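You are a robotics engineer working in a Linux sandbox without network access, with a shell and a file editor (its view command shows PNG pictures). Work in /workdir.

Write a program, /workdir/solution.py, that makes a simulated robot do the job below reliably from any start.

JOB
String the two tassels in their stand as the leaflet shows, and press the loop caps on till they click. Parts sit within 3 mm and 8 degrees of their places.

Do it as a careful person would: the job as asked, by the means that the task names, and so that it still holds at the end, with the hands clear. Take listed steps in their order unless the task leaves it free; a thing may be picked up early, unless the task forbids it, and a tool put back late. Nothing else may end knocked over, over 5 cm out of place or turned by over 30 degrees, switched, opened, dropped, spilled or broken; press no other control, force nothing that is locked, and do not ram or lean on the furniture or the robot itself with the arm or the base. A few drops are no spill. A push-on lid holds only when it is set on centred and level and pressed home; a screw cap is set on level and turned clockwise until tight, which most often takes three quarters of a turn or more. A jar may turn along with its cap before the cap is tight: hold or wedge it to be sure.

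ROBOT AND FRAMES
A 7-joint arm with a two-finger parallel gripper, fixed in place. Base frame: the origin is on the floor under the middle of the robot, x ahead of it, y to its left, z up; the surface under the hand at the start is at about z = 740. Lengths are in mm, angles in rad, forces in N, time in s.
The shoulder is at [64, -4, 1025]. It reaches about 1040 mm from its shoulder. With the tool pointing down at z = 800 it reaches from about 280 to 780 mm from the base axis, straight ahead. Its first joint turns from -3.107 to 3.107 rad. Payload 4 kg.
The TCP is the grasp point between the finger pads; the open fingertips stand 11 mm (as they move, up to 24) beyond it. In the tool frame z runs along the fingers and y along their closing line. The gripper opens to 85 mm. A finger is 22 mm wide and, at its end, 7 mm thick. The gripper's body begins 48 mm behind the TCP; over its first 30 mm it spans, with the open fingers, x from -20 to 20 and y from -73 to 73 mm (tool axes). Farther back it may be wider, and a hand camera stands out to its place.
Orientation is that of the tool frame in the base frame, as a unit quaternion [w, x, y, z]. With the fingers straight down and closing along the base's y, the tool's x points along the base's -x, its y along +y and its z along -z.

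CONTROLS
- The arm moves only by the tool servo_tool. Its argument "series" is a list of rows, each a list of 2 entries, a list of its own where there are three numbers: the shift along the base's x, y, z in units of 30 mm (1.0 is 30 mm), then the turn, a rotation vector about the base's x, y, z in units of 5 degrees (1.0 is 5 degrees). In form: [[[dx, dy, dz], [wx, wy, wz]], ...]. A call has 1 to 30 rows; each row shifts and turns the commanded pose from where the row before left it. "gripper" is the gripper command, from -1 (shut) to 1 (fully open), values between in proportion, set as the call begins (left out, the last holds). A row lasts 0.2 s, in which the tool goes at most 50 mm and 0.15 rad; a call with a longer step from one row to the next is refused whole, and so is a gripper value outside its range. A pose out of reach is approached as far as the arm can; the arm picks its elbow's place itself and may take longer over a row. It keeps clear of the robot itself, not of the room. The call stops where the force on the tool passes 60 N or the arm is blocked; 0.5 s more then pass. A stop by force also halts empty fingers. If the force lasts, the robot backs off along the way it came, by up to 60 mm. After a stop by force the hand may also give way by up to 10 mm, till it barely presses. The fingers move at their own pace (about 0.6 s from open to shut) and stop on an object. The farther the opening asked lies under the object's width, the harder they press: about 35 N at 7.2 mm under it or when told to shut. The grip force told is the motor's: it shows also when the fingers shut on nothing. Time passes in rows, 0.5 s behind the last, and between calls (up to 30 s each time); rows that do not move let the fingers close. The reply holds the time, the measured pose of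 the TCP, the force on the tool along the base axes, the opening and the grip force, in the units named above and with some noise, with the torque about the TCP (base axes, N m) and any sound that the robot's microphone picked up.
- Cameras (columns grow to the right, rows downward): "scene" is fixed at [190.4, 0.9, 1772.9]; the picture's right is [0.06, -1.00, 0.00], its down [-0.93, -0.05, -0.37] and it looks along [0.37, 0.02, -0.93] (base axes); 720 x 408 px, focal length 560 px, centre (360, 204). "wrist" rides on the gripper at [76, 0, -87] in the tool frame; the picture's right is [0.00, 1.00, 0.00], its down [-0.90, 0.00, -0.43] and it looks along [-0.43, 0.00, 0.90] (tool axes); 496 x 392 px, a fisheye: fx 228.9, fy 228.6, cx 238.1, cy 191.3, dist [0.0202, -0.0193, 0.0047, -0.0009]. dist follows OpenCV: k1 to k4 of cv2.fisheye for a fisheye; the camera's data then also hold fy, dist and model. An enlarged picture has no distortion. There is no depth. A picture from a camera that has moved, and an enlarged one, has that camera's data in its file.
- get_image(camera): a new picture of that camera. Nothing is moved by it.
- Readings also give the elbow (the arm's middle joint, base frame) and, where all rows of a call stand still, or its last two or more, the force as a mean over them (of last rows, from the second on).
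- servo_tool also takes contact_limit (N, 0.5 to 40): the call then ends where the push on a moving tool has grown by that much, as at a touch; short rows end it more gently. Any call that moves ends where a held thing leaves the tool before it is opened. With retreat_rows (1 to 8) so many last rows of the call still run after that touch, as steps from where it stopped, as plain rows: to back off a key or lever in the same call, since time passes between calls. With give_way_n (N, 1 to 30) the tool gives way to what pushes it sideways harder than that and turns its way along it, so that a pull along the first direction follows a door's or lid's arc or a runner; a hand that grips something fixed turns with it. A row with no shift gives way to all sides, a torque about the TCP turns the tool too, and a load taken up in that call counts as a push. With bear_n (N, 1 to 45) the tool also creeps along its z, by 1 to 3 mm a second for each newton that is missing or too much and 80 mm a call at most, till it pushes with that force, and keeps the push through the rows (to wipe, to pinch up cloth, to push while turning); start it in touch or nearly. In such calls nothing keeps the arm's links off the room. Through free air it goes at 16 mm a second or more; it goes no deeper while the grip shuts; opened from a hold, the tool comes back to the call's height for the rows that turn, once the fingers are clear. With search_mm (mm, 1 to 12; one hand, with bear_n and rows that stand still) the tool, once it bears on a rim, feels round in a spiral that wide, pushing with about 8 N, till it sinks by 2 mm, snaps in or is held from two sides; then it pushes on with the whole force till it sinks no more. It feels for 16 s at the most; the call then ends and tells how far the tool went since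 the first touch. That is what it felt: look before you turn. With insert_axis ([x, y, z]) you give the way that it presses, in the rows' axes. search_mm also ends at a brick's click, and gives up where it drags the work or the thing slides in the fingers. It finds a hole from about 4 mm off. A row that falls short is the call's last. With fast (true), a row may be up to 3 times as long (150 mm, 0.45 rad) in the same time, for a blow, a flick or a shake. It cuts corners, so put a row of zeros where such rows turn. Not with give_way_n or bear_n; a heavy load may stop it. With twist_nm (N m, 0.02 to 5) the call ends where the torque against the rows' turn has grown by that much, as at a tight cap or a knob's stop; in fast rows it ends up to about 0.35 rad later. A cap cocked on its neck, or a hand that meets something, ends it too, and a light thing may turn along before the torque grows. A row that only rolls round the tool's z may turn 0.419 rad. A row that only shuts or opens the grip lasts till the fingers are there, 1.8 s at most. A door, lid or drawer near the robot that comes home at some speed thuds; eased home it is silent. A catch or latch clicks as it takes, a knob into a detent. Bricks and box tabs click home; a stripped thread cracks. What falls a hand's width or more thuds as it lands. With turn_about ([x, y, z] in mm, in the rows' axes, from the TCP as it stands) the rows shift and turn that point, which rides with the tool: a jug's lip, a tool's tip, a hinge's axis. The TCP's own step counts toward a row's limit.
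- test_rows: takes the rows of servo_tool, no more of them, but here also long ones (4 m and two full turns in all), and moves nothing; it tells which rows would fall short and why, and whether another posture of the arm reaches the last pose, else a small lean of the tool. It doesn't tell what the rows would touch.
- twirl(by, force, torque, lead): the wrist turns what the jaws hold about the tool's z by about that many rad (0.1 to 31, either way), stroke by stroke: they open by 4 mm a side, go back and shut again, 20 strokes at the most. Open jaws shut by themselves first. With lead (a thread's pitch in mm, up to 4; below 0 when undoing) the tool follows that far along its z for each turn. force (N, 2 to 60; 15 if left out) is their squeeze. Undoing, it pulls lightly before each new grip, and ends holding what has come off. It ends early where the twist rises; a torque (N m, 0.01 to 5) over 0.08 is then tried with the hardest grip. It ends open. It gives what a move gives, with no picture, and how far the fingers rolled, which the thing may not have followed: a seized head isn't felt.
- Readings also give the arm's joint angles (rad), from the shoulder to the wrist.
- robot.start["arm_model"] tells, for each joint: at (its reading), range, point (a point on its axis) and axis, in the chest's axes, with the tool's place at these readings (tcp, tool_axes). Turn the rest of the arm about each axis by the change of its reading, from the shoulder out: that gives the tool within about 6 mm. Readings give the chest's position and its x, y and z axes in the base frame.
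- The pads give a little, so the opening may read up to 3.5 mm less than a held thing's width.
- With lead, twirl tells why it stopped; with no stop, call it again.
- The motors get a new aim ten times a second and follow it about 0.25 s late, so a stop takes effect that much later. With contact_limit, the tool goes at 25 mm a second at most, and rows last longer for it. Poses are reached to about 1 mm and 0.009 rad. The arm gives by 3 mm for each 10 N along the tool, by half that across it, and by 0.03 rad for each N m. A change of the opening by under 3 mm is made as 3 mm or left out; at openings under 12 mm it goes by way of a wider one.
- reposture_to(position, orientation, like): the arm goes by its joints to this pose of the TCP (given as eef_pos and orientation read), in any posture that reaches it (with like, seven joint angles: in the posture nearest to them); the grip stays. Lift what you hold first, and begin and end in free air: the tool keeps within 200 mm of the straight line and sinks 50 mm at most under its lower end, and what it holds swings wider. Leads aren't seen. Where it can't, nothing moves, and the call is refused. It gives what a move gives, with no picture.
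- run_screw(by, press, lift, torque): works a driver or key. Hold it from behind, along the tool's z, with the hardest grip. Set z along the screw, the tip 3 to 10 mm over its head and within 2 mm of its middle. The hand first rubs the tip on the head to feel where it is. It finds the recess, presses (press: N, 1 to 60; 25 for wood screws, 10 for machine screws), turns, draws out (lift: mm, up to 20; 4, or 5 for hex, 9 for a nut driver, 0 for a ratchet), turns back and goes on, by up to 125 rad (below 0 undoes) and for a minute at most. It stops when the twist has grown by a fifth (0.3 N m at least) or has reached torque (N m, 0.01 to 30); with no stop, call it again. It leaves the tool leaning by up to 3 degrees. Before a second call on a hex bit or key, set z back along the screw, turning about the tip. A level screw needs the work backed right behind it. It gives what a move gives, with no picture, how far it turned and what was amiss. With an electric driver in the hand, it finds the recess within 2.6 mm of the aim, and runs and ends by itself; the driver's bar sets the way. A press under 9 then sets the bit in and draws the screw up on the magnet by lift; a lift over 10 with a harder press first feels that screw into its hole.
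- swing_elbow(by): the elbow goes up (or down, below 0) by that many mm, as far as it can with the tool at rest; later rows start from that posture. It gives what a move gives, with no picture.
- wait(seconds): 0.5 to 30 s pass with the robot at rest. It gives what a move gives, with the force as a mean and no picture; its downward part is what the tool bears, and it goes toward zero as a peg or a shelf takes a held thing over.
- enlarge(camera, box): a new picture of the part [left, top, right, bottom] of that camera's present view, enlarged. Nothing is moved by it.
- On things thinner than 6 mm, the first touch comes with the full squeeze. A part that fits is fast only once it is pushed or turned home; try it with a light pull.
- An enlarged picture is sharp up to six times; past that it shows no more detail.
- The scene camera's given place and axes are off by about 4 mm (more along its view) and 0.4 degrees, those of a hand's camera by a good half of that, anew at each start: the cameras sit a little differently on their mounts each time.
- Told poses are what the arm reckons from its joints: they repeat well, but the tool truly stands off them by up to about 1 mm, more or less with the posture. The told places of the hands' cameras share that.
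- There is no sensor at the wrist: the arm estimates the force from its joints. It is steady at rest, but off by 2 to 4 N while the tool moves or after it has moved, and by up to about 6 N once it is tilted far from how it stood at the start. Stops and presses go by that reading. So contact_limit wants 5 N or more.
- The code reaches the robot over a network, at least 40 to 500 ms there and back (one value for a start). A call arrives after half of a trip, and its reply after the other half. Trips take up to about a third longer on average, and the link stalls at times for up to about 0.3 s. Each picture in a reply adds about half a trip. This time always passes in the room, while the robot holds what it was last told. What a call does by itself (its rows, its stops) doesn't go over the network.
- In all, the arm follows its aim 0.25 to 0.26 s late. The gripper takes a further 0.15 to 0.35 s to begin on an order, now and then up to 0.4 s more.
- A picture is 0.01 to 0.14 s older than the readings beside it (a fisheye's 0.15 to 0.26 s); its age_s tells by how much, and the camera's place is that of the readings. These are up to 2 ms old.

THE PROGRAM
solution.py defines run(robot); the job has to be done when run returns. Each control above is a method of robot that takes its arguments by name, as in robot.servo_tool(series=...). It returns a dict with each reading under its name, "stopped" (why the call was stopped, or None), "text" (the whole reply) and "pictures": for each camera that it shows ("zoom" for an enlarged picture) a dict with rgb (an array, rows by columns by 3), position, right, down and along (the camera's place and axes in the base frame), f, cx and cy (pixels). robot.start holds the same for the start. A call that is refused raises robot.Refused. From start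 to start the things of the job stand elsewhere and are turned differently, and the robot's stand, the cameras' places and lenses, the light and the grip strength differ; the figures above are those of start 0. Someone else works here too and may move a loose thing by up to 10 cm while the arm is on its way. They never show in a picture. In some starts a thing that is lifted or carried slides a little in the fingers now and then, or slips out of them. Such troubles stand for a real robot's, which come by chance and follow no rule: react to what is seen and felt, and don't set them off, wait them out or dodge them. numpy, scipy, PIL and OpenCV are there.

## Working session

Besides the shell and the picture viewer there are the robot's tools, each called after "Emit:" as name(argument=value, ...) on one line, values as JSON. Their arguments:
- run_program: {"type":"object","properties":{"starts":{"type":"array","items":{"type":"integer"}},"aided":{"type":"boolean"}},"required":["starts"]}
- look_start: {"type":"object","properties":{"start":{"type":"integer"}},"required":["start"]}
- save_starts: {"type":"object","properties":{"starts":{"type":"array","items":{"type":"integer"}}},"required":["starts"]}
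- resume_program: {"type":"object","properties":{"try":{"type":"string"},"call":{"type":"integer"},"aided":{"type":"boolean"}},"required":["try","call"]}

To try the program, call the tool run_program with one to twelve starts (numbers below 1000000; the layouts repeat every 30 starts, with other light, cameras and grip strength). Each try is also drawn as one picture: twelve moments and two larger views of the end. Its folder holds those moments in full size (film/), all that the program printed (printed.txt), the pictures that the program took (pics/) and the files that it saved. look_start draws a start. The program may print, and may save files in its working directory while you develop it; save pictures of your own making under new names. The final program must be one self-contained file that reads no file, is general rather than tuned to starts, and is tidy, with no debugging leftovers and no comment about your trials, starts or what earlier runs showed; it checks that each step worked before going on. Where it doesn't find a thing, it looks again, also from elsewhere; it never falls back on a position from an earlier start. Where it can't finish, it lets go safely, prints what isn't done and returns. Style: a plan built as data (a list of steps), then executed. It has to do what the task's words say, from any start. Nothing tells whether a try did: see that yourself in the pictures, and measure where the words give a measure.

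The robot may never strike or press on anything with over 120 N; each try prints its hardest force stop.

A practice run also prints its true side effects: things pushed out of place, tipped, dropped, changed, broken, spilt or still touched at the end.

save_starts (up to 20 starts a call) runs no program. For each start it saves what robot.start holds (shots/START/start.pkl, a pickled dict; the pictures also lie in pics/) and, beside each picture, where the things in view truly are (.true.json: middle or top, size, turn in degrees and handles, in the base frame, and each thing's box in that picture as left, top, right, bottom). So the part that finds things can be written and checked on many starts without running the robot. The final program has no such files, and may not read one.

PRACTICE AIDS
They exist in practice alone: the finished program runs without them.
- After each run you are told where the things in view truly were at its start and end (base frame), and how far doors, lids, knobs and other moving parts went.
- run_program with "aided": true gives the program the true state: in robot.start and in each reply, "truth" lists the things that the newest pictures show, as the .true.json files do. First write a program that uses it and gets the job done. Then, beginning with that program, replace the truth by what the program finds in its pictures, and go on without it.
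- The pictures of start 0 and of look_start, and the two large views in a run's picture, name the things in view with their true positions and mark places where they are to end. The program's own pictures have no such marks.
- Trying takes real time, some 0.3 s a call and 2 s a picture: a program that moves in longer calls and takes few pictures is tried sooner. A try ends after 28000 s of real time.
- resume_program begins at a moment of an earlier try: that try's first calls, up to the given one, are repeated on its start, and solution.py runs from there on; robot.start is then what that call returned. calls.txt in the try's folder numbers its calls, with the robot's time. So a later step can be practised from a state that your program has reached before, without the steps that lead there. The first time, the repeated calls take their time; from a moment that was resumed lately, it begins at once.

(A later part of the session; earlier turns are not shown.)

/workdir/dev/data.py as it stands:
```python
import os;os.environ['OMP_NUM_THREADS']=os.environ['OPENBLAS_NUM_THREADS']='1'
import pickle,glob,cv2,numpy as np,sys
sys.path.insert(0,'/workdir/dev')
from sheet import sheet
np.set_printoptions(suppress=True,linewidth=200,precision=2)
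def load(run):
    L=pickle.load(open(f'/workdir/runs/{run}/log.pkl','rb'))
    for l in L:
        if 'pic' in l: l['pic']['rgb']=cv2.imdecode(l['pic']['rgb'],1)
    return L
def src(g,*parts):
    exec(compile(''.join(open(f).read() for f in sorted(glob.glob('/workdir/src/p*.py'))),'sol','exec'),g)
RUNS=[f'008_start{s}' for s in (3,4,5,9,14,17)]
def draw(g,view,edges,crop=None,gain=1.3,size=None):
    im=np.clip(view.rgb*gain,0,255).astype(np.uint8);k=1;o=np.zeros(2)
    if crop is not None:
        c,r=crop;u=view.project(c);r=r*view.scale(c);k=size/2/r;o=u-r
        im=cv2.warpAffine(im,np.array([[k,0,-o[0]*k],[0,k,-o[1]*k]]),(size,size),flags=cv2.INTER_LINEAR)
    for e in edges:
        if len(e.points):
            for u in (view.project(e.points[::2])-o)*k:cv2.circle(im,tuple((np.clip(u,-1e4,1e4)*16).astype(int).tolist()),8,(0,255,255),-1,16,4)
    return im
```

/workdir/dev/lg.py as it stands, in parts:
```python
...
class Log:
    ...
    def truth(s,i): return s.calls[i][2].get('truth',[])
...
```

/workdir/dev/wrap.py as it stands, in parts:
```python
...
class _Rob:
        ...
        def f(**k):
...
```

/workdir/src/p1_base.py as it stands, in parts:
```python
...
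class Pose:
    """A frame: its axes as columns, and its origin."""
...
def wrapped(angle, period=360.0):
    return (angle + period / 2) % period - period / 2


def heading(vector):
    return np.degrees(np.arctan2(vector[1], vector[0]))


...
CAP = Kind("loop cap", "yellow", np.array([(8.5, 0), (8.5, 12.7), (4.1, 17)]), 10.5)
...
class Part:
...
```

```bash
cd /workdir && grep -n -A32 'STEP set the right loop cap' runs/014_start32/trace.txt | cut -c1-330; echo ------; grep -n -B8 -A14 'finds no way' runs/014_start2/trace.txt | cut -c1-330 | head -40
```

```text
180:852 STEP set the right loop cap on t 1073.9 2
181-861   measure [-40.3 411.5   8.4] tilt 90 err [1.7 0.1 0.4] tilt 90 yaw -106.0 m 0.95
182-861   grasp phi 50.0 spot [ 3.   0.  -2.5] hand [164. -40.   0.] t 0.4 m 0.0
183-864   short would fall short: row 5, 6, 7, 8, 9, 10, 11, 12 (row 5: joint 4 at its end (1 is at the shoulder); short by 6.0 mm and 0.07 rad; another posture of the arm reaches the last pose)
184-866   reposture [ 1.1  0.9 -0.   0.5  0.7  1.6  1.8]
185-880   pick open 16.8 shift [1.8 0.3 0.1] m 0.73
186-880   low_way n 91 z [822, 841, 931, 1021, 1022, 1022, 1031, 1031, 1031, 1031, 1031, 1031, 1031, 1031, 1031, 1031, 1031, 1031, 1031] t 0.0 m 0.0
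187-881   short would fall short: row 4, 5, 6, 7, 8, 9, 10, 11, 12 (row 4: joint 4 at its end (1 is at the shoulder); short by 73.0 mm and 0.0 rad; another posture of the arm reaches the last pose)
188-883   short would fall short: row 5, 6, 7 (row 5: joint 6 at its end (1 is at the shoulder); short by 8.0 mm and 0.122 rad; another posture of the arm reaches the last pose)
189-885 REFUSED reposture_to it found no way there; nothing moved
190-885   FAIL line_up the arm finds no way to a pose [0.45, 0.45, 0.42, 0.42, 0.45, 0.46, 0.89, 0.73]
191-887   low_way n 81 z [1085, 1085, 1085, 1085, 1085, 1085, 1085, 1085, 1085, 1085, 1085, 1085, 1085, 1085, 1085, 1085, 1085] t 0.0 m 0.0
192-888   short would fall short: row 5, 6, 7, 8, 9 (row 5: joint 6 at its end (1 is at the shoulder); short by 13.0 mm and 0.175 rad; another posture of the arm reaches the last pose)
193-890   short would fall short: row 5, 6, 7 (row 5: joint 6 at its end (1 is at the shoulder); short by 3.0 mm and 0.07 rad; another posture of the arm reaches the last pose)
194-891 REFUSED reposture_to it found no way there; nothing moved
195-891   FAIL line_up the arm finds no way to a pose []
196-893   grasp phi 56.0 spot [-3. -0. -8.] hand [61.9 51.   0. ] t 0.1 m 0.0
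197-893   low_way n 47 z [1085, 1085, 1085, 1085, 1085, 1085, 1085, 1085, 1085, 1085] t 0.0 m 0.0
198-894   short would fall short: row 6, 7, 8, 9, 10, 11, 12 (row 6: joint 4, 6 at its end (1 is at the shoulder); short by 11.0 mm and 0.122 rad; another posture of the arm reaches the last pose)
199-896   short would fall short: row 8 (row 8: joint 6 at its end (1 is at the shoulder); short by 5.0 mm and 0.07 rad; another posture of the arm reaches the last pose)
200-897 REFUSED reposture_to it found no way there; nothing moved
201-897   FAIL lay_down the arm finds no way to a pose []
202-899   low_way n 81 z [1085, 1085, 1085, 1085, 1085, 1085, 1085, 1085, 1085, 1085, 1085, 1085, 1085, 1085, 1085, 1085, 1085] t 0.0 m 0.0
203-900   short would fall short: row 5, 6, 7, 8, 9 (row 5: joint 6 at its end (1 is at the shoulder); short by 13.0 mm and 0.175 rad; another posture of the arm reaches the last pose)
204-902   short would fall short: row 5, 6, 7 (row 5: joint 6 at its end (1 is at the shoulder); short by 3.0 mm and 0.07 rad; another posture of the arm reaches the last pose)
205-903 REFUSED reposture_to it found no way there; nothing moved
206-903   FAIL line_up the arm finds no way to a pose []
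207-905   low_way n 81 z [1085, 1085, 1085, 1085, 1085, 1085, 1085, 1085, 1085, 1085, 1085, 1085, 1085, 1085, 1085, 1085, 1085] t 0.0 m 0.0
208-906   short would fall short: row 5, 6, 7, 8, 9 (row 5: joint 6 at its end (1 is at the shoulder); short by 13.0 mm and 0.175 rad; another posture of the arm reaches the last pose)
209-908   short would fall short: row 5, 6, 7 (row 5: joint 6 at its end (1 is at the shoulder); short by 3.0 mm and 0.07 rad; another posture of the arm reaches the last pose)
210-909 REFUSED reposture_to it found no way there; nothing moved
211-909   FAIL line_up the arm finds no way to a pose []
212-911   grasp phi 56.0 spot [-3. -0. -8.] hand [61.9 51.   0. ] t 0.1 m 0.0
------
99-474 REFUSED reposture_to it found no way there; nothing moved
100-480   inspect ok [-0.4  0.2 -0.1] tilt 1.0 twist 0.4 err [ 0.1 -0.8 -0.1] tilt 0 yaw 140.0 m 0.95
101-480 STEP string the left ball mould t 634.5 8
102-484 REFUSED reposture_to it found no way there; nothing moved
103-492   measure [-202.8 -199.4    4.5] tilt 0 err [-0.1  0.4  0.5] tilt 0 yaw -96.0 m 1.0
104-492   grasp phi 38.0 spot [-1.5  0.  -8. ] hand [67.4 38.   0. ] t 0.1 m 0.0
105-494   short would fall short: row 14, 15 (row 14: joint 6, 7 at its end (1 is at the shoulder); short by 134.0 mm and 0.0 rad; another posture of the arm reaches the last pose)
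106-496 REFUSED reposture_to it found no way there; nothing moved
107:496   FAIL pick the arm finds no way to a pose []
108:496   FAIL line_up the arm finds no way to a pose [1.0, 1.0]
109-502   reposture [ 0.6  0.3 -0.   1.5  0.   1.3 -0.1]
110-508   inspect NONE [ 0.7  0.7 -3.3] tilt 1.8 twist 2.2 err [120.5 265.7 148.7] tilt 0 yaw -96.0 m 0.28
111-517   measure [-202.5 -199.4    4.5] tilt 0 err [0.2 0.3 0.5] tilt 0 yaw -96.0 m 1.0
112-517   grasp phi 38.0 spot [-1.5 -0.  -8. ] hand [67.4 38.   0. ] t 0.1 m 0.0
113-529   pick open 30.8 shift [ 0.2 -0.2  0.1] m 1.0
114-529   low_way n 32 z [822, 822, 876, 948, 1011, 1011, 1011] t 0.1 m 0.0
115-540   look_at_held slid [-0.6 -0.3  1.5] turned [1.  1.5 0.8] err [-0.3  0.1 -2. ] tilt 0 yaw -137.0 m 0.91
116-540   locate_stem [ -0.4  65.2 203.4] m 1.0
117-547   line_up [-0.4 -0.1 63.2] hand [27.3 36.5 -1.3] j [ 0.8  0.2  0.4  2.1 -0.2  0.2  0.2] F [-1.2, -0.9, -1.4] m 1.0
118-548   lower [ 0.4  0.2 51. ] F [0.5, -1.4, 0.0] m 0.0
119-549   lower [-0.8 -0.1  1.8] F [0.4, -1.4, 0.2] m 0.0
120-560   inspect ok [-0.9  0.2  0.2] tilt 3.2 twist -3.8 err [-0.1  0.2  0.2] tilt 0 yaw -134.0 m 0.9
121-560 STEP string the right ball mould t 744.4 7
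122-569   measure [ 87.4 352.2  13.5] tilt 0 err [-0.9 -0.1  0.5] tilt 0 yaw -57.0 m 1.0
```

```bash
cd /workdir && grep -n -A26 'STEP press the left' runs/014_start5/trace.txt | cut -c1-300; echo -----;  grep -n -A45 'STEP set the right loop cap' runs/014_start2/trace.txt | cut -c1-260
```

```text
192:879 STEP press the left loop cap on t 1065.5 1
193-886   inspect ok [-0.4 -0.2 -1. ] tilt 0.2 twist -8.7 err [-0.5  0.5 -0.9] tilt 0 yaw 0.0 m 0.78
194-900   take_loop open 4.0 at [ 615.3 -194.9  988.8] shift [-0.6  0.1  0. ] m 0.9
195-908   SOUND heard: snap
196-909   press_till_click [(988.5, 5.1), (988.4, 7.2), (988.4, 8.6), (988.3, 10.1), (987.5, 11.6), (989.3, -1.0)] m 0.0
197-919   inspect ok [-0.4  0.3 -1.8] tilt 0.3 twist -0.1 err [-0.4 -0.  -0.7] tilt 0 yaw 45.0 m 0.72
198-928   inspect ok [-0.5  0.3 -1.3] tilt 0.2 twist -0.8 err [-0.6 -0.  -0.2] tilt 0 yaw 45.0 m 0.73
199-942   take_loop open 4.0 at [ 617.3 -193.6  988.2] shift [0.1 0.5 0. ] m 0.88
200-943   press_till_click [(988.6, -1.1), (988.1, -0.3), (988.4, -0.4), (988.2, -0.4), (988.2, 0.0), (988.2, -0.1)] m 0.0
201-953   inspect ok [-0.4  0.2 -1.5] tilt 0.3 twist -0.1 err [-0.5 -0.1 -0.4] tilt 0 yaw 45.0 m 0.73
202-962   inspect ok [-0.3  0.1 -1.1] tilt 0.2 twist -0.7 err [-0.4 -0.2 -0. ] tilt 0 yaw 45.0 m 0.74
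203-976   take_loop open 4.0 at [ 617.  -194.1  988.2] shift [ 0.2  0.7 -0. ] m 0.89
204-977   press_till_click [(989.3, -1.2), (988.3, -0.8), (988.4, -0.9), (988.3, -0.7), (988.2, -0.5), (988.3, -0.5)] m 0.0
205-987   inspect ok [-0.1  0.2 -1.8] tilt 0.3 twist -0.7 err [-0.2 -0.1 -0.7] tilt 0 yaw 45.0 m 0.75
206-987 STEP set the right loop cap on t 1176.8 1
207-996   measure [  99.2 -102.8    8.4] tilt 90 err [-0.9 -0.5  0.4] tilt 90 yaw -2.0 m 0.89
208-996   grasp phi 92.0 spot [-1.5  0.  -7. ] hand [-91.5   2.    0. ] t 0.1 m 0.0
209-1007   pick open 16.8 shift [ 0.2  0.5 -0. ] m 0.91
210-1007   low_way n 62 z [821, 822, 823, 877, 931, 940, 976, 985, 985, 1003, 1003, 1003, 1003] t 0.2 m 0.0
211-1019   look_at_held slid [ 0.3 -0.1  0.7] turned [ 0.3 -0.7 -0.2] err [ 0.4 -0.2  0.4] tilt 1 yaw 54.0 m 0.89
212-1019   locate_stem [  0.  -65.4 204.1] m 1.0
213-1023   line_up [-0.1 -0.1  9.2] hand [12.7 92.7  0.2] j [-2.   2.  -1.7  2.   1.   0.3  0.8] F [-1.2, -1.5, -3.2] m 1.0
214-1024   lower [-0.  -0.   0.6] F [-0.3, -1.1, -3.7] m 0.0
215-1035   inspect ok [-0.3 -0.4 -0.8] tilt 0.9 twist -11.6 err [-0.4  0.5 -0.7] tilt 0 yaw 54.0 m 0.82
216-1035 STEP press the right loop cap on t 1241.8 0
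217-1042   inspect ok [-0.4 -0.5 -0.2] tilt 0.8 twist 5.0 err [-0.5  0.3 -0.1] tilt 0 yaw 54.0 m 0.85
218-1056   take_loop open 4.0 at [ 525.  -285.7  988.8] shift [ 0.2  0.7 -0. ] m 0.85
-----
196:920 STEP set the right loop cap on t 1226.0 2
197-929   measure [-40.7 411.3   8.4] tilt 90 err [-1.   0.1  0.4] tilt 90 yaw -106.0 m 0.92
198-929   grasp phi 50.0 spot [ 3.  -0.  -2.5] hand [163.6 -40.    0. ] t 0.3 m 0.0
199-932   short would fall short: row 5, 6, 7, 8, 9, 10, 11, 12 (row 5: joint 4 at its end (1 is at the shoulder); short by 7.0 mm and 0.087 rad; another posture of the arm reaches the last pose)
200-934   reposture [ 1.1  0.9 -0.   0.5  0.7  1.6  1.8]
201-944   pick open 16.8 shift [0.4 0.4 0. ] m 0.75
202-944   low_way n 57 z [822, 825, 827, 829, 829, 901, 982, 1027, 1027, 1027, 1027, 1027] t 0.1 m 0.0
203-955   look_at_held slid [-0.9 -0.5  2.2] turned [ 0.6 14.   1.9] err [-0.5 -0.2 -1.6] tilt 1 yaw 99.0 m 0.8
204-955   locate_stem [ -0.8 -65.2 204.7] m 1.0
205-955   FAIL line_up the loop cap has turned in the fingers [0.63, 1.0, 0.35, 0.38, 0.46, 1.0, 1.0, 0.48]
206-957   low_way n 19 z [1015, 1015, 1015, 1015] t 0.0 m 0.0
207-967   look_at_held slid [-0.1  0.5  0.5] turned [0.5 0.8 0.6] err [-1.2 -0.2 -2. ] tilt 14 yaw 61.0 m 0.75
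208-967   locate_stem [ -0.5 -64.6 203.7] m 1.0
209-971   line_up [-0.1  0.2 10.1] hand [18.5 35.2 -2.5] j [-0.2  0.1 -0.5  2.2  0.2  0.2 -0.1] F [0.8, -2.0, -1.1] m 1.0
210-972   stopped servo_tool stopped in row 5: the force on the tool changed by as much as was asked; the commanded pose now lies on the ro [508.0, 115.8, 980.1] [0.3, -1.6, -0.7]
211-973   stopped servo_tool stopped in row 3: the force on the tool changed by as much as was asked; the commanded pose now lies on the ro [508.0, 115.3, 980.1] [0.5, -1.0, -0.5]
212-973   lower [0.  0.1 4.9] F [0.5, -1.0, -0.5] m 0.0
213-975   grasp phi 56.0 spot [-4.  0. -8.] hand [-24.1  53.5   0. ] t 0.5 m 0.0
214-975   low_way n 26 z [1018, 1018, 1027, 1027, 1027, 1027] t 0.0 m 0.0
215-983   lay_down [-282.2  313.6    1. ] m 0.0
216-992   measure [-283.9  310.4   -0.5] tilt 0 err [-0.2 -0.8 -0.2] tilt 0 yaw 105.0 m 0.78
217-992   grasp phi 56.0 spot [-4.5  0.  -7. ] hand [72. 56.  0.] t 0.5 m 0.0
218-1003   pick open 16.8 shift [-0.2  0.   0. ] m 0.64
219-1003   low_way n 34 z [815, 819, 837, 918, 972, 981, 981] t 0.1 m 0.0
220-1014   look_at_held slid [0.8 0.1 0.3] turned [-2.1 -0.8  0.8] err [-0.1 -0.3 -0.1] tilt 0 yaw 97.0 m 0.79
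221-1014   locate_stem [ -0.8 -64.7 203.8] m 1.0
222-1019   line_up [0.2 0.1 9.2] hand [64.4 56.8  0.5] j [-0.6  0.5 -0.4  2.   2.  -0.9 -0.8] F [-0.2, -2.0, -0.1] m 1.0
223-1020   lower [0.4 0.1 0.8] F [-1.2, -2.1, 0.9] m 0.0
224-1028   reposture [ 0.4  0.1 -0.   1.6  0.   1.2 -0.1]
225-1034   inspect ok [-0.7  0.1  0.4] tilt 0.5 twist -17.3 err [-0.1  0.1  0.5] tilt 0 yaw 96.0 m 0.79
226-1034 STEP press the right loop cap on t 1412.0 1
227-1041   inspect ok [-0.8  0.3 -0.3] tilt 0.3 twist 5.5 err [-0.3  0.3 -0.2] tilt 0 yaw 96.0 m 0.81
228-1055   take_loop open 4.0 at [523.6 119.  988.5] shift [ 0.1 -0.2  0. ] m 0.83
229-1066   SOUND heard: snap
230-1067   press_till_click [(988.1, 12.9), (988.1, 16.2), (988.0, 18.0), (988.1, 18.7), (987.2, 19.3), (988.6, 0.3)] m 0.0
231-1077   inspect ok [-0.3  0.  -1.6] tilt 0.3 twist -1.1 err [ 0.3  0.1 -0.5] tilt 0 yaw 90.0 m 0.75
232-1077 STEP take the hand clear t 1459.9 1
```

```bash
cd /workdir/dev && cat lg.py | head -60; cat > t13.py <<'E'
from lg import *
import os
for d in sorted(glob.glob('../runs/'+sys.argv[1]+'_start*')):
    L=pickle.load(open(d+'/log.pkl','rb'))
    C=[(i,c[2]) for i,c in enumerate(L['calls']) if isinstance(c[2],dict) and 'elbow' in c[2]]
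    E=np.array([c['elbow'] for i,c in C]);J=np.array([c['joint angles'] for i,c in C]);k=E[:,2].argmin()
    rp=[c for c in L['calls'] if c[0]=='reposture_to']
    print(os.path.basename(d),'min elbow',E[k],'call',C[k][0],J[k],'|q3|>1: %.2f'%(abs(J[:,2])>1).mean(),'repost',len(rp),'refused',sum(isinstance(c[2],str) for c in rp))
print(L['start']['arm_model'])
E
timeout 500 python t13.py 014
```

```text
from data import *
src(globals())
class Log:
    def __init__(s,run):
        s.run=run;d=pickle.load(open(f'/workdir/runs/{run}/log.pkl','rb'));s.__dict__.update(d)
        s.mount=Pose(*s.S['mount']) if 'mount' in s.S else None;s.cast=s.S.get('cast',0.)
    def pic(s,i):
        p=dict(list(s.calls[i][2]['pictures'].values())[0]);p['rgb']=cv2.imdecode(p['rgb'],1);return p
    def view(s,i): return View(s.pic(i),s.mount,s.cast)
    def tool(s,i):
        r=s.calls[i][2];w,x,y,z=r['orientation'];return Pose(Rotation.from_quat([x,y,z,w]).as_matrix(),np.array(r['eef_pos']))
    def truth(s,i): return s.calls[i][2].get('truth',[])
    def pics(s,a=0,b=10**9): return [i for i,c in enumerate(s.calls) if a<=i<b and c[0]=='enlarge']
    def show(s,a,b):
        for i in range(a,min(b,len(s.calls))):
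            n,k,r=s.calls[i]
            if isinstance(r,str):print(i,n,r[:100]);continue
            print(i,n,(np.sum(k['series'],0)[0]*30).round(1) if 'series' in k else '',{a:round(b,2) for a,b in k.items() if a in('gripper','contact_limit')} or '',r.get('eef_pos'),r.get('wrist_force'),r.get('opening'),r.get('grasp_force'),(r['stopped'] or '')[:60],{a:b for a,b in r.items() if 'sound' in a} or '')
def kind_of(f):
    return SKIRT if 'skirt' in f['step'] else [k for k in KINDS if k.name in f['step']][0]
def crops(L,pt,idx,r=40,size=220):
    ims=[];lab=[]
    for i in idx:
        v=L.view(i)
        if v.shows(np.array(pt,float)): ims.append(draw(0,v,[],(np.array(pt,float),r),size=size));lab.append(f'{i} {v.scale(np.array(pt,float)):.1f}')
    return ims,lab
def samples(what,kind=None):
    for s in (pickle.load(open(f,'rb')) for f in sorted(glob.glob(f'/workdir/dev/smp/*:{what}:{kind.name if kind else "*"}'))):
        if s['what']==what and (kind is None or s['kind']==kind.name):
            s['k']=[k for k in KINDS if k.name==s['kind']][0];s['pose']=Pose(*s['pose']);s['tool']=Pose(*s['tool'])
            s['views']=[View(dict(p,rgb=cv2.imdecode(p['rgb'],1)),Pose(*s['mount']),s['cast']) for p in s['pics']];s['id']=f"{s['run']}:{s['call']}"
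            yield s
def err(part,t):
    k=part.kind;return part.pose(UP*(92 if k is SKIRT else 15.8 if k is CAP else k.height/2))-t['centre']
014_start0 min elbow [ -26.  -394.   901.9] call 882 [-1.76  1.88 -1.5   2.15  0.51  0.27  1.35] |q3|>1: 0.16 repost 9 refused 0
014_start13 min elbow [ 288.   338.1 1130.1] call 532 [ 1.    1.31  0.94  0.99 -0.26  1.09 -1.53] |q3|>1: 0.11 repost 10 refused 0
014_start19 min elbow [  42.1 -406.  1134.9] call 900 [-1.59  1.32 -1.22  2.15 -0.24  0.48  1.96] |q3|>1: 0.18 repost 12 refused 2
014_start2 min elbow [ 239.1  376.1 1082.9] call 940 [1.14 1.43 0.01 0.36 0.71 1.31 1.53] |q3|>1: 0.06 repost 13 refused 3
014_start3 min elbow [  65.  -419.2 1063.9] call 171 [-1.53  1.49 -1.58  2.03  1.22  0.58  0.33] |q3|>1: 0.10 repost 7 refused 1
014_start30 min elbow [ -19.  -410.   971.8] call 944 [-1.74  1.71 -1.34  2.14 -0.41  0.27  2.23] |q3|>1: 0.16 repost 14 refused 3
014_start31 min elbow [  57.1  410.2 1121.1] call 853 [ 1.61  1.33  1.53  2.08 -0.23  0.31 -1.21] |q3|>1: 0.12 repost 9 refused 0
014_start32 min elbow [ 239.9  375.  1086.9] call 873 [1.14 1.42 0.02 0.39 0.7  1.28 1.54] |q3|>1: 0.05 repost 28 refused 20
014_start33 min elbow [  89. -419. 1052.] call 122 [-1.47  1.52 -1.61  1.88  1.01  0.72  0.62] |q3|>1: 0.09 repost 6 refused 0
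014_start4 min elbow [ 180.9 -402.1 1000.9] call 933 [-1.25  1.64 -1.3   2.02 -0.41  0.46  2.19] |q3|>1: 0.07 repost 6 refused 1
014_start5 min elbow [-112.1 -340.9  846.9] call 1014 [-2.    2.02 -1.83  1.91  0.98  0.56  0.88] |q3|>1: 0.10 repost 5 refused 0
014_start9 min elbow [ -18.  -414.  1020.1] call 981 [-1.73  1.6  -1.47  2.18  0.49  0.22  1.19] |q3|>1: 0.16 repost 11 refused 0
{'at': [0.90234, 0.26494, -0.03107, 1.44269, 0.00785, 1.43239, 2.20592], 'range': [[-3.05433, 3.05433], [-2.19911, 2.19911], [-3.05433, 3.05433], [0.03491, 2.53073], [-3.05433, 3.05433], [-2.04204, 2.04204], [-3.05433, 3.05433]], 'point': [[60.0, 0.0, -128.4], [64.2, -3.3, 0.0], [103.4, 36.0, 203.0], [132.4, 83.0, 406.1], [250.1, 252.7, 377.8], [312.4, 337.2, 363.3], [312.4, 337.5, 195.9]], 'axis': [[0.0, 0.0, 1.0], [-0.7848, 0.6197, 0.0], [-0.1623, -0.2055, -0.9651], [-0.803, 0.596, 0.0081], [-0.5895, -0.7962, 0.1364], [-0.8036, 0.5951, 0.0004], [-0.0006, -0.0015, 1.0]], 'slides': [False, False, False, False, False, False, False], 'tcp': [312.5, 337.7, 53.8], 'tool_axes': [[-1.0, 0.0023, -0.0006], [0.0023, 1.0, 0.0015], [0.0006, 0.0015, -1.0]]}
```

View /workdir/runs/014_start5/film.png

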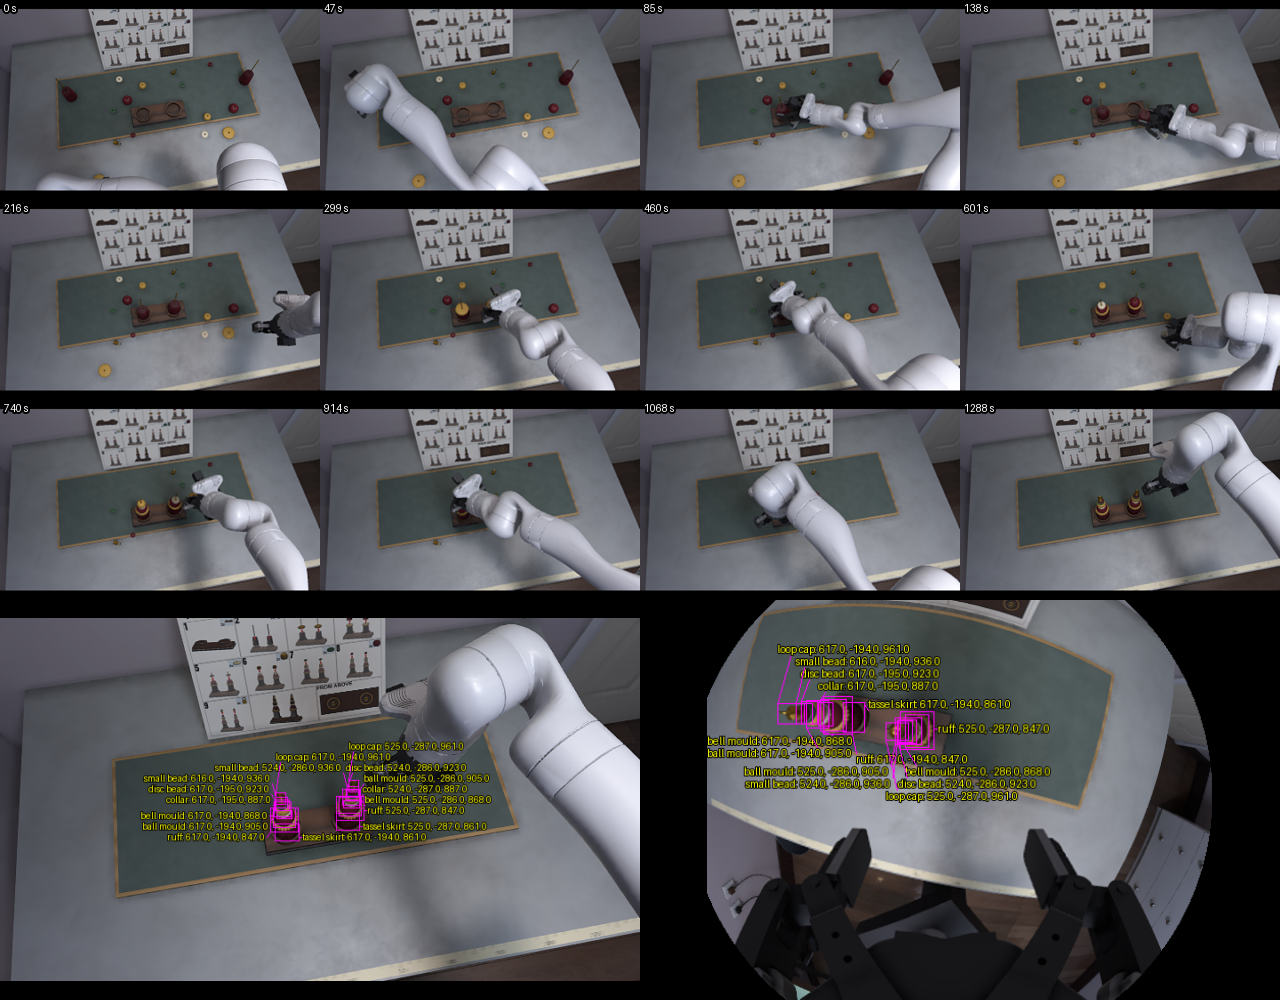

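```bash
cd /workdir/dev && cat > t14.py <<'E'
from lg import *
import os
for d in sorted(glob.glob('../runs/'+sys.argv[1]+'_start*')):
    L=Log(os.path.basename(d));out=[]
    for c in sorted({f['call'] for f in L.fits if 'inspect' in f['st'] and 'cap' in f['step']}):
        F=[f for f in L.fits if f['call']==c and 'inspect' in f['st']];b=max(F,key=lambda f:f['match'])
        p=Part(CAP,Pose(*b['out']));T=[t for t in L.truth(c-1) if t['name']=='loop cap']
        if not T: continue
        t=min(T,key=lambda t:np.linalg.norm(t['centre']-p.middle))
        out.append(f"{c}: {wrapped(heading(p.pose.axes[:,1])-t['yaw'],180):.0f} m{b['match']:.2f} z{t['centre'][2]:.0f}")
    print(L.run,' | '.join(out))
E
timeout 500 python t14.py 014; grep -n -A22 'def refine_any_roll' ../src/p2_vision.py
```

```text
014_start0 806: 2 m0.77 z962 | 813: 2 m0.76 z962 | 848: -0 m0.85 z961 | 893: -1 m0.87 z962 | 900: -1 m0.87 z962 | 939: -0 m0.82 z961
014_start13 917: 1 m0.82 z962 | 924: 1 m0.79 z962 | 956: -1 m0.75 z961 | 1012: -1 m0.85 z962 | 1019: -1 m0.83 z962 | 1047: -1 m0.85 z961
014_start19 839: -0 m0.77 z962 | 846: -1 m0.76 z962 | 877: -1 m0.77 z961 | 928: -1 m0.86 z962 | 935: -1 m0.88 z962 | 964: -0 m0.87 z961
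014_start2 877: -0 m0.76 z962 | 884: 1 m0.76 z962 | 920: 0 m0.76 z961 | 1034: -1 m0.79 z962 | 1041: -0 m0.81 z962 | 1077: -1 m0.75 z961
014_start3 848: 0 m0.78 z962 | 855: 0 m0.80 z962 | 895: -1 m0.80 z961 | 949: -1 m0.86 z962 | 956: -1 m0.88 z962 | 989: 1 m0.84 z961
014_start30 864: -0 m0.80 z962 | 871: 0 m0.78 z962 | 905: -0 m0.84 z961 | 956: 0 m0.85 z962 | 963: 0 m0.84 z962 | 994: -1 m0.80 z961
014_start31 829: 6 m0.23 z758 | 880: 0 m0.75 z962 | 887: -1 m0.75 z962 | 918: -0 m0.82 z961 | 967: 1 m0.76 z962 | 974: 1 m0.76 z962 | 1009: -0 m0.74 z961
014_start32 813: -0 m0.75 z962 | 820: -0 m0.75 z962 | 852: 0 m0.73 z961
014_start33 841: 2 m0.79 z962 | 848: 1 m0.79 z962 | 888: -1 m0.78 z961 | 941: 0 m0.84 z962 | 948: 0 m0.85 z962 | 987: -0 m0.84 z961
014_start4 846: 0 m0.74 z962 | 853: 0 m0.75 z962 | 889: 1 m0.74 z961 | 944: 0 m0.86 z962 | 951: 0 m0.87 z962 | 985: 0 m0.77 z961
014_start5 879: 2 m0.79 z962 | 886: 1 m0.78 z962 | 919: -62 m0.72 z961 | 928: -1 m0.73 z961 | 953: -74 m0.73 z961 | 962: 1 m0.74 z961 | 987: 0 m0.75 z961 | 1035: -0 m0.82 z962 | 1042: 1 m0.85 z962 | 1077: -1 m0.78 z961
014_start9 842: 0 m0.79 z962 | 849: 1 m0.77 z962 | 877: -0 m0.83 z961 | 937: 79 m0.23 z961 | 993: -0 m0.80 z962 | 1000: -1 m0.81 z962 | 1033: -0 m0.82 z961
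287:def refine_any_roll(part, views, *options):
288-    """As refine, for a part whose turn about its own axis is not known; only a cap's loop shows that."""
289-    rolls = range(0, 180, 15) if part.kind is CAP else [0]
290-    return best_match(refine(Part(part.kind, part.pose.spun(roll)), views, *options) for roll in rolls)
291-
292-
293-def recognise(kind, views, guess):
294-    """A part whose middle is near a guess, lying any way round, and how well it matches."""
295-    sightings = []
296-    for view in views:
297-        spot = tuple(view.project(guess).tolist())
298-        patches = [patch for patch in view.patches(kind.colour, (1.0 if kind is CAP else 4.0) * view.scale(guess))
299-                   if cv2.contourArea(patch) > 0.35 * kind.width * kind.height * view.scale(guess) ** 2]
300-        if patches:
301-            sightings.append((view, max(patches, key=lambda patch: cv2.pointPolygonTest(patch, spot, True))))
302-    if not sightings:
303-        return None, 0.0
304-    axes = directions(1500)
305-    axes = axes[axes[:, 2] >= (-0.45 if kind is SKIRT else 0.0 if kind.reversible else -1.0)]
306-    middles, cost = match_outlines(kind, sightings, axes, guess, 60.0)
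307-    if kind in BEADS:
308-        cost -= np.mean([hole_evidence(kind, view, middles, axes) for view in views], axis=0)
309-    trials = []
```

```bash
cd /workdir && cat src/p2_vision.py
```

```text
# ---------------------------------------------------------------- pictures

# How well a pixel matches a material, from its log ratios red/green and green/blue.
COLOURS = {
    "red": lambda rg, gb: ramp(rg, 0.10, 0.22) * ramp(-gb, -0.03, 0.01),
    "yellow": lambda rg, gb: ramp(gb, 0.31, 0.43) * ramp(gb - rg, 0.10, 0.20) * ramp(rg, -0.02, 0.08),
    "cream": lambda rg, gb: ramp(-abs(gb - 0.14), -0.10, -0.06) * ramp(-abs(rg - 0.055), -0.09, -0.045),
    "green": lambda rg, gb: ramp(gb - rg, 0.21, 0.31) * ramp(-rg, 0.06, 0.14),
    "walnut": lambda rg, gb: ramp(rg, 0.06, 0.14) * ramp(gb, -0.02, 0.02) * ramp(rg - gb, -0.05, 0.01),
    "felt": lambda rg, gb: ramp(-rg, 0.03, 0.07) * ramp(gb - rg, 0.06, 0.11),
}


class View:
    """A picture without distortion, and the camera that took it."""

    def __init__(self, picture, mount=None, cast=0.0):
        told = Pose(np.column_stack([picture[key] for key in ("right", "down", "along")]),
                    np.asarray(picture["position"], float))
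        self.camera = told @ mount if mount else told
        self.f = picture["f"]
        self.centre = np.array([picture["cx"], picture["cy"]]) - 0.5
        self.rgb = cv2.GaussianBlur(np.asarray(picture["rgb"], np.float32), (0, 0), 0.7)
        self.log = (np.log(cv2.GaussianBlur(self.rgb, (0, 0), 0.7) + 8) - cast).astype(np.float32)
        self.size = np.array(self.rgb.shape[1::-1])
        self.blind = np.pad(np.zeros(self.size[::-1] - 6, bool), 3, constant_values=True)

    def project(self, points):
        local = self.camera.local(points)
        return self.centre + self.f * local[..., :2] / np.maximum(local[..., 2:], 1.0)

    def ray(self, pixels):
        plane = (np.asarray(pixels, float) - self.centre) / self.f
        return unit(plane @ self.camera.axes[:, :2].T + self.camera.z)

    def on_level(self, pixels, z):
        rays = self.ray(pixels)
        return self.camera.at + rays * (z - self.camera.at[2]) / np.minimum(rays[..., 2:], -0.05)

    def scale(self, points):
        """Pixels to a millimetre."""
        return self.f / np.maximum(self.camera.local(points)[..., 2], 1.0)

    def shows(self, points):
        columns, rows = np.clip(self.project(points), 0, self.size - 1).astype(int).T
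        return ~self.blind[rows, columns]

    def without(self, solids):
        """The same view, but blind where some convex solids show."""
        view = copy(self)
        view.blind = self.blind | grown(self.cover(solids), 2)
        return view

    def colour_cast(self):
        """The tint of the brightest areas, which are the grey table and the leaflet."""
        pixels = self.log.reshape(-1, 3)
        bright = pixels[pixels.mean(axis=1) >= np.percentile(pixels.mean(axis=1), 75)]
        return np.median(bright - bright.mean(axis=1, keepdims=True), axis=0)

    def cover(self, solids):
        """The pixels that convex solids take up."""
        mask = np.zeros(self.rgb.shape[:2], np.uint8)
        for points in solids:
            pixels = np.clip(self.project(points), -2e4, 2e4).astype(np.int32)
            cv2.fillConvexPoly(mask, cv2.convexHull(pixels), 1)
        return mask > 0

    def filled(self, colour, outline):
        """The share of the area within some pixels' hull that has a colour."""
        mask = np.zeros(self.rgb.shape[:2], np.uint8)
        cv2.fillConvexPoly(mask, cv2.convexHull(np.clip(outline, -2e4, 2e4).astype(np.int32)), 1)
        return likeness(self.log[mask > 0], colour).sum() / max(mask.sum(), 1)

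    def patches(self, colour, thinnest):
        """Outlines of the patches of a colour, largest first, less whatever is thinner than so many pixels."""
        mask = ((likeness(self.log, colour) > 0.5) & ~self.blind).astype(np.uint8)
        outlines, _ = cv2.findContours(mask, cv2.RETR_LIST, cv2.CHAIN_APPROX_SIMPLE)
        for outline in outlines:
            if cv2.contourArea(outline) < 16 * thinnest ** 2:
                cv2.drawContours(mask, [outline], -1, 1, -1)
        brush = cv2.getStructuringElement(cv2.MORPH_ELLIPSE, (int(thinnest) | 1,) * 2)
        outlines, _ = cv2.findContours(cv2.morphologyEx(mask, cv2.MORPH_OPEN, brush),
                                       cv2.RETR_EXTERNAL, cv2.CHAIN_APPROX_NONE)
        return [outline[:, 0] for outline in sorted(outlines, key=cv2.contourArea, reverse=True)]

    def find_edges(self, pixels, normals, reach, colour):
        """For each pixel, how far along its normal the likeliest edge lies, and how clear that is (0 to 1)."""
        steps = np.arange(-np.ceil(reach) - 3, np.ceil(reach) + 3.1, 0.25)
        grid = pixels[:, None] + steps[:, None] * normals[:, None]
        rgb = sample(self.rgb, grid)
        contrast = rgb @ np.array([[1, 0, 0.15], [-1, 1, 0.15], [0, -1, 0.15]]) / (rgb.mean((1, 2), keepdims=True) + 15)
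        score = 4 * np.linalg.norm(gaussian_filter1d(contrast, 3, axis=1, order=1), axis=2)[:, 10:-10]
        if colour:
            inside = likeness(sample(self.log, grid), colour)
            score *= 0.1 + np.maximum(inside[:, :-20] - inside[:, 20:], 0)
        steps = steps[10:-10]
        peaks = np.pad((score[:, 1:-1] >= score[:, :-2]) & (score[:, 1:-1] >= score[:, 2:]), ((0, 0), (1, 1)))
        best = (score * peaks * np.exp(-0.5 * (steps / reach) ** 2)).argmax(axis=1)
        return steps[best], ramp((score * peaks)[np.arange(len(best)), best], 0.004, 0.016)


def grown(mask, pixels):
    return cv2.dilate(mask.astype(np.uint8), np.ones((2 * pixels + 1,) * 2)) > 0


def sample(image, pixels):
    grid = pixels.reshape(len(pixels), -1, 2).astype(np.float32)
    values = cv2.remap(image, grid, None, cv2.INTER_LINEAR, borderMode=cv2.BORDER_REPLICATE)
    return values.reshape(*pixels.shape[:-1], 3)


def likeness(log, colour):
    return COLOURS[colour](log[..., 0] - log[..., 1], log[..., 1] - log[..., 2])


# ---------------------------------------------------------------- fitting shapes to edges

@dataclass
class Edges:
    """Points of a shape that should lie on edges in a picture, and the edges' normals there."""
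    points: np.ndarray
    normals: np.ndarray
    colour: str = None          # what lies on the inner side, if that is known
    roughness: float = 0.0
    room: float = np.inf        # how far to search without meeting the shape's next edge
    faint: bool = False         # faint edges guide a fit, but don't count in its match

    def where(self, keep):
        return replace(self, points=self.points[keep], normals=self.normals[keep])


def curve_edges(view, points, tangents=None, **traits):
    """Edges along a curve in space, which is closed unless its tangents are given."""
    if tangents is None:
        tangents = np.roll(points, -1, axis=0) - np.roll(points, 1, axis=0)
    along = unit(view.project(points + 0.1 * unit(tangents)) - view.project(points))
    return Edges(points, along[:, ::-1] * [1, -1], **traits)


def outline_edges(view, solid, count, **traits):
    """Edges round the outline of a convex solid."""
    corners = solid[cv2.convexHull(view.project(solid).astype(np.float32), returnPoints=False)[:, 0]]
    corners = np.vstack([corners, corners[:1]])
    run = np.r_[0, np.cumsum(np.linalg.norm(np.diff(view.project(corners), axis=0), axis=1))]
    stops = np.linspace(0, run[-1], count, endpoint=False)
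    return curve_edges(view, np.column_stack([np.interp(stops, run, c) for c in corners.T]), **traits)


def overlaps(view, points, solid, margin=0.0):
    """Which points fall within the outline of a convex solid, grown by a margin."""
    hull = cv2.convexHull(view.project(solid).astype(np.float32))
    depths = [cv2.pointPolygonTest(hull, (float(u), float(v)), True) for u, v in view.project(points)]
    return np.array(depths) > -margin * view.scale(points)


def hole_edges(kind, pose, view):
    """The rim of a bead's hole, and the gap through which one sees along it."""
    facing = unit(view.camera.at - pose(kind.middle)) @ pose.z
    if abs(facing) < 0.5:
        return []
    end, inward = (kind.height, -CHAMFER) if facing > 0 else (0.0, CHAMFER)
    rim, near, far = (pose(ring(radius, z, 24)) for radius, z in
                      ((BORE + CHAMFER, end), (BORE, end + inward), (BORE, kind.height - end - inward)))
    return [curve_edges(view, rim, room=0.45, faint=True),
            curve_edges(view, near, room=0.8, faint=True).where(overlaps(view, near, rim)),
            curve_edges(view, far, room=0.5, faint=True).where(overlaps(view, far, near))]


def cap_edges(pose, view):
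    """The outline of a cap's body, its shoulder, and both flanks of its loop."""
    body, wire, eye = pose(lathe(CAP.profile, 60)), pose(loop_line(30)), pose.local(view.camera.at)
    outline, shoulder = outline_edges(view, body, 90, colour=CAP.colour), ring(*CAP.profile[1], 40)
    edges = [outline.where(pose.local(outline.points)[:, 2] < CAP.height - 1),
             curve_edges(view, pose(shoulder), room=1.5, faint=True).where(shoulder[:, :2] @ unit(eye)[:2] > 2)]
    tangents = np.roll(wire, -1, axis=0) - np.roll(wire, 1, axis=0)
    sideways = unit(np.cross(tangents, wire - view.camera.at))
    for side in (1, -1):
        flank = curve_edges(view, wire + side * LOOP_WIRE * sideways, side * tangents, room=2.0)
        on_body = overlaps(view, flank.points, body, 0.5)
        edges += [replace(flank, colour=CAP.colour).where(~on_body), flank.where(on_body & (eye[2] > CAP.height))]
    return edges


def part_edges(kind, pose, view):
    if kind is CAP:
        return cap_edges(pose, view)
    body = pose(lathe(kind.profile, 60))
    edges = [outline_edges(view, body, 130, colour=kind.colour, roughness=kind.roughness)]
    if kind is SKIRT:
        return edges + [outline_edges(view, pose(lathe(stem_profile(kind.height), 16)), 60, colour="yellow")]
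    return edges + hole_edges(kind, pose, view)


def fit(pose, views, edges_of, reaches, slack, pivot=(0, 0, 0), axes=np.eye(3)):
    """Moves a shape till its edges lie on those in the pictures.

    reaches: how far to search, round by round. slack: how far off the given pose may be, as shifts
    along and turns about the axes. Returns the pose and the share of the edges that match.
    """
    slack = np.r_[np.broadcast_to(slack[0], 3), np.radians(np.broadcast_to(slack[1], 3))]
    springs = np.kron(np.eye(2), axes) / slack
    stiffness, total, match = springs @ springs.T, np.zeros(6), 0.0
    for reach in reaches:
        centre, found = pose(pivot), []
        for view in views:
            for edges in edges_of(pose, view):
                edges = edges.where(view.shows(edges.points))
                if len(edges.points) == 0:
                    continue
                pixels, scale = view.project(edges.points), view.scale(edges.points)
                span = max(1.5, min(reach + edges.roughness, edges.room) * np.median(scale))
                offsets, clarity = view.find_edges(pixels, edges.normals, span, edges.colour)
                rays = view.ray(pixels + offsets[:, None] * edges.normals)
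                planes = unit(np.cross(edges.normals[:, ::-1] * [-1, 1] @ view.camera.axes[:, :2].T, rays))
                gaps = np.sum(planes * (view.camera.at - edges.points), axis=1)
                found.append(np.column_stack([planes, np.cross(edges.points - centre, planes), gaps, clarity,
                                              0.08 + 0.5 / scale + edges.roughness, np.full(len(gaps), edges.faint)]))
        if not found:
            return pose, 0.0
        found = np.vstack(found)
        slopes, (gaps, clarity, noise, faint) = found[:, :6], found[:, 6:].T
        step = np.zeros(6)
        for leeway in reach * np.array([0.7, 0.5, 0.35, 0.25, 0.15]):
            weights = 0.2 * clarity / noise ** 2 / (1 + ((gaps - slopes @ step) / (1.5 * noise + leeway)) ** 2) ** 2
            step = np.linalg.solve((slopes.T * weights) @ slopes + stiffness,
                                   (slopes.T * weights) @ gaps - stiffness @ total)
        total += step
        twist = Rotation.from_rotvec(step[3:]).as_matrix()
        pose = Pose(twist @ pose.axes, centre + step[:3] + twist @ (pose.at - centre))
        match = np.average(clarity * (np.abs(gaps - slopes @ step) < 2 * noise + 0.15), weights=1.001 - faint)
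    return pose, match


def best_match(fits):
    return max(fits, key=lambda result: result[1])


# ---------------------------------------------------------------- recognising parts

def directions(count):
    """Directions spread evenly over a sphere, the first one straight up."""
    z, angles = np.linspace(1, -1, count), np.arange(count) * np.pi * (3 - np.sqrt(5))
    return np.column_stack([np.sqrt(1 - z ** 2) * np.cos(angles), np.sqrt(1 - z ** 2) * np.sin(angles), z])


def match_outlines(kind, sightings, axes, guess, slack):
    """For each trial axis, the middle at which a part best fills its outlines, and the misfit that is left."""
    profile = np.vstack([kind.profile, [(5.5, 27.0), (2.0, 31.0)]]) if kind is CAP else kind.profile
    planes, offsets, around = [], [], ring(1.0, 0.0, 48)[:, :2]
    for view, outline in sightings:
        touching = view.ray(outline[(outline @ around.T).argmax(axis=0)])
        planes.append(unit(np.cross(around[:, ::-1] * [-1, 1] @ view.camera.axes[:, :2].T, touching)))
        offsets.append(planes[-1] @ (view.camera.at - guess))
    planes = np.vstack(planes)
    gaps = np.concatenate(offsets) - extent(profile - [0, kind.height / 2], axes @ planes.T) - 0.6 * kind.roughness
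    stiffness = (3.0 / slack) ** 2
    shifts = np.linalg.solve(planes.T @ planes + stiffness * np.eye(3), planes.T @ gaps.T).T
    misfit = np.sum((gaps - shifts @ planes.T) ** 2, axis=1) + stiffness * np.sum(shifts ** 2, axis=1)
    return guess + shifts, np.sqrt(misfit / len(planes))


def hole_evidence(kind, view, middles, axes):
    """For each trial pose of a bead, how much the place where its hole would show looks like a hole."""
    facing = np.sum(unit(view.camera.at - middles) * axes, axis=1, keepdims=True)
    across = unit(np.cross(axes, [0.6, 0.8, 0.01]))
    circle = np.einsum("kc,cjd->jkd", ring(1.0, 0.0, 12)[:, :2], np.array([across, np.cross(axes, across)]))

    def colours(radius, depth):
        centres = middles + np.sign(facing) * axes * (kind.height / 2 - depth)
        return sample(view.log, view.project(centres[:, None] + radius * circle))

    rings = [colours(BORE - 0.8, CHAMFER), colours(BORE + CHAMFER / 2, CHAMFER / 2), colours(BORE + 1.7, 0.0)]
    contrast = np.ptp(rings, axis=0).mean(axis=2)
    return (np.sqrt(np.percentile(contrast, 25, axis=1)) - 0.25) * ramp(np.abs(facing[:, 0]), 0.25, 0.45)


def refine(part, views, reaches, slack, axes=np.eye(3)):
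    """A part fitted to the pictures, and how well it matches them in outline and colour."""
    kind = part.kind
    pose, match = fit(part.pose, views, lambda pose, view: part_edges(kind, pose, view), reaches, slack,
                      kind.middle, axes)
    part = Part(kind, pose)
    filled = np.mean([view.filled(kind.colour, view.project(part.solids[0])) for view in views])
    return part, min(match, filled / 0.7)


def refine_any_roll(part, views, *options):
    """As refine, for a part whose turn about its own axis is not known; only a cap's loop shows that."""
    rolls = range(0, 180, 15) if part.kind is CAP else [0]
    return best_match(refine(Part(part.kind, part.pose.spun(roll)), views, *options) for roll in rolls)


def recognise(kind, views, guess):
    """A part whose middle is near a guess, lying any way round, and how well it matches."""
    sightings = []
    for view in views:
        spot = tuple(view.project(guess).tolist())
        patches = [patch for patch in view.patches(kind.colour, (1.0 if kind is CAP else 4.0) * view.scale(guess))
                   if cv2.contourArea(patch) > 0.35 * kind.width * kind.height * view.scale(guess) ** 2]
        if patches:
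            sightings.append((view, max(patches, key=lambda patch: cv2.pointPolygonTest(patch, spot, True))))
    if not sightings:
        return None, 0.0
    axes = directions(1500)
    axes = axes[axes[:, 2] >= (-0.45 if kind is SKIRT else 0.0 if kind.reversible else -1.0)]
    middles, cost = match_outlines(kind, sightings, axes, guess, 60.0)
    if kind in BEADS:
        cost -= np.mean([hole_evidence(kind, view, middles, axes) for view in views], axis=0)
    trials = []
    for _ in range(4 if kind is CAP else 1):
        best = cost.argmin()
        trials.append(Part.along(kind, middles[best], axes[best]))
        cost[axes @ axes[best] > 0.9] = np.inf
    reaches = (12, 6, 3, 1.5, 1) if kind is SKIRT else (2.5, 1.5, 1, 0.7)
    return best_match(refine_any_roll(part, views, reaches, (15.0, 15.0)) for part in trials)


def find_held(expected, view, tool, opening):
    """A part between the fingers, where it may have slid or swung, and how well it matches."""
    kind, clear = expected.kind, view.without(tool(hand_corners(opening)[:2]))

    def fitted(part, slide, swing):
        return refine(part, [clear], (4, 2.5, 1.5, 1, 0.7), ((slide, 0.5, slide), (1.5, swing, 1.5)), tool.axes)

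    def merit(result):
        part, match = result
        hole = hole_evidence(kind, view, part.middle[None], part.pose.z[None])[0] if kind in BEADS else 1.0
        strayed = np.linalg.norm(part.middle - expected.middle) + part.lean(expected.pose.z) / 4
        return match + 2 * min(hole - 0.15, 0.0) - 0.04 * np.sqrt(strayed)

    unmoved = fitted(expected, 0.7, 3.0)
    if merit(unmoved) > 0.85:
        return unmoved
    swung = [expected.turned(tool.axes @ turn("Y", swing) @ tool.axes.T @ expected.pose.axes) for swing in (-18, 0, 18)]
    trials = [Part(kind, trial.pose.moved(tool.axes @ (-x, 0.0, z) * (10 if kind is SKIRT else 5)))
              for trial, x, z in product(swung, range(-1, 3), range(-1, 3))]
    if kind in BEADS:
        trials.append(recognise(kind, [view], expected.middle)[0] or expected)
    moved = max((fitted(trial, 3.0, 6.0) for trial in trials), key=merit)
    return moved if merit(moved) > merit(unmoved) + 0.07 else unmoved


def spot_parts(view, ground, hidden):
    """The parts that a wide picture shows in full, roughly placed."""
    margins = grown(view.blind | view.cover(hidden), 2)
    scale, axes, found = view.f / (view.camera.at[2] - MAT_Z), directions(120), []
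    for colour, thinnest in (("red", 6), ("yellow", 6), ("cream", 9), ("green", 6)):
        for patch in view.patches(colour, thinnest * scale):
            if (margins[patch[:, 1], patch[:, 0]].any() or cv2.contourArea(patch) < 110 * scale ** 2
                    or view.filled(colour, patch) < 0.45):
                continue
            trials = []
            for kind in (kind for kind in KINDS if kind.colour == colour):
                middles, misfit = match_outlines(kind, [(view, patch)], axes, ground(view, patch, kind), 5.0)
                best = (misfit + 0.4 * (axes[:, 2] < 1)).argmin()
                trials.append((misfit[best], Part.along(kind, middles[best], axes[best])))
            misfit, part = min(trials, key=lambda trial: trial[0])
            if misfit < 3.0:
                found.append(part)
    return found


# ---------------------------------------------------------------- the hand's shape

def fingertip(opening):
    """How far the fingertips stand beyond the TCP: they swing out on an arc as they shut."""
    return np.sqrt(57.5 ** 2 - (opening / 2 - 5.65) ** 2) - 33.0


def hand_boxes(opening):
    """The hand as boxes in the tool frame, each by its least and greatest corner: fingers first, from their tips."""
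    gap, tip = opening / 2, fingertip(opening)
    finger = np.array([((-11, gap, tip - 38), (11, gap + 7.5, tip)),
                       ((-7, gap + 7, tip - 38), (7, gap + 15, tip - 6)),
                       ((-20, min(gap, 12), -48), (20, gap + 38, tip - 40))])
    body = [((-20, -73, -78), (20, 73, -48)), ((-30, -73, -105), (30, 73, -78)), ((-60, -22, -124), (-36, 22, -85))]
    cameras = [((64, -17, -120), (100, 17, -80)), ((38, -8, -130), (70, 8, -108)), ((30, -47, -170), (80, 47, -143))]
    wrist = [((-38, -38, -260), (38, 38, -105)), ((-65, -65, -360), (65, 65, -255))]
    return np.sort([box * [1, side, 1] for box in finger for side in (1, -1)] + body + cameras + wrist, axis=1)


def hand_corners(opening):
    return hand_boxes(opening)[:, list(product((0, 1), repeat=3)), (0, 1, 2)]


def hand_gap(boxes, points):
    """The least distance between boxes and points."""
    outside = np.maximum(np.maximum(boxes[:, :1] - points, points - boxes[:, 1:]), 0.0)
    return np.sqrt(np.einsum("bpc,bpc->bp", outside, outside).min(initial=1e6))


def finger_edges(opening, pose, view):
    """The outline of the finger pads as the wrist camera sees them."""
    inner, outer, tip = opening / 2, opening / 2 + 6.6, fingertip(opening)
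    lines = [((11, outer, tip - 9), (11, outer, tip - 4)), ((-11, inner, tip - 30), (-11, inner, tip - 7)),
             ((-5, inner, tip), (5, inner, tip)), ((9.6, inner + 1, tip - 1.4), (9.6, outer - 1, tip - 1.4))]
    ends = np.array([np.array(line) * [1, side, 1] for line in lines for side in (1, -1)])
    points = np.linspace(ends[:, 0], ends[:, 1], 12).reshape(-1, 3)
    return [curve_edges(view, pose(points), np.tile(ends[:, 1] - ends[:, 0], (12, 1)) @ pose.axes.T)]


def camera_mount(view, tool, opening):
    """How the camera sits off its told place, from where the fingers show, and how well they match."""
    trials = [fit(tool.moved(view.camera.axes @ (right, down, 0.0)), [view],
                  lambda pose, view: finger_edges(opening, pose, view), (3, 2, 1, 0.5, 0.5), (6.0, 0.1),
                  tool.local(view.camera.at)) for right, down in product((0, -3, 3), repeat=2)]
    seen, match = best_match(trials)
    return view.camera.inverse() @ tool @ seen.inverse() @ view.camera, match
```

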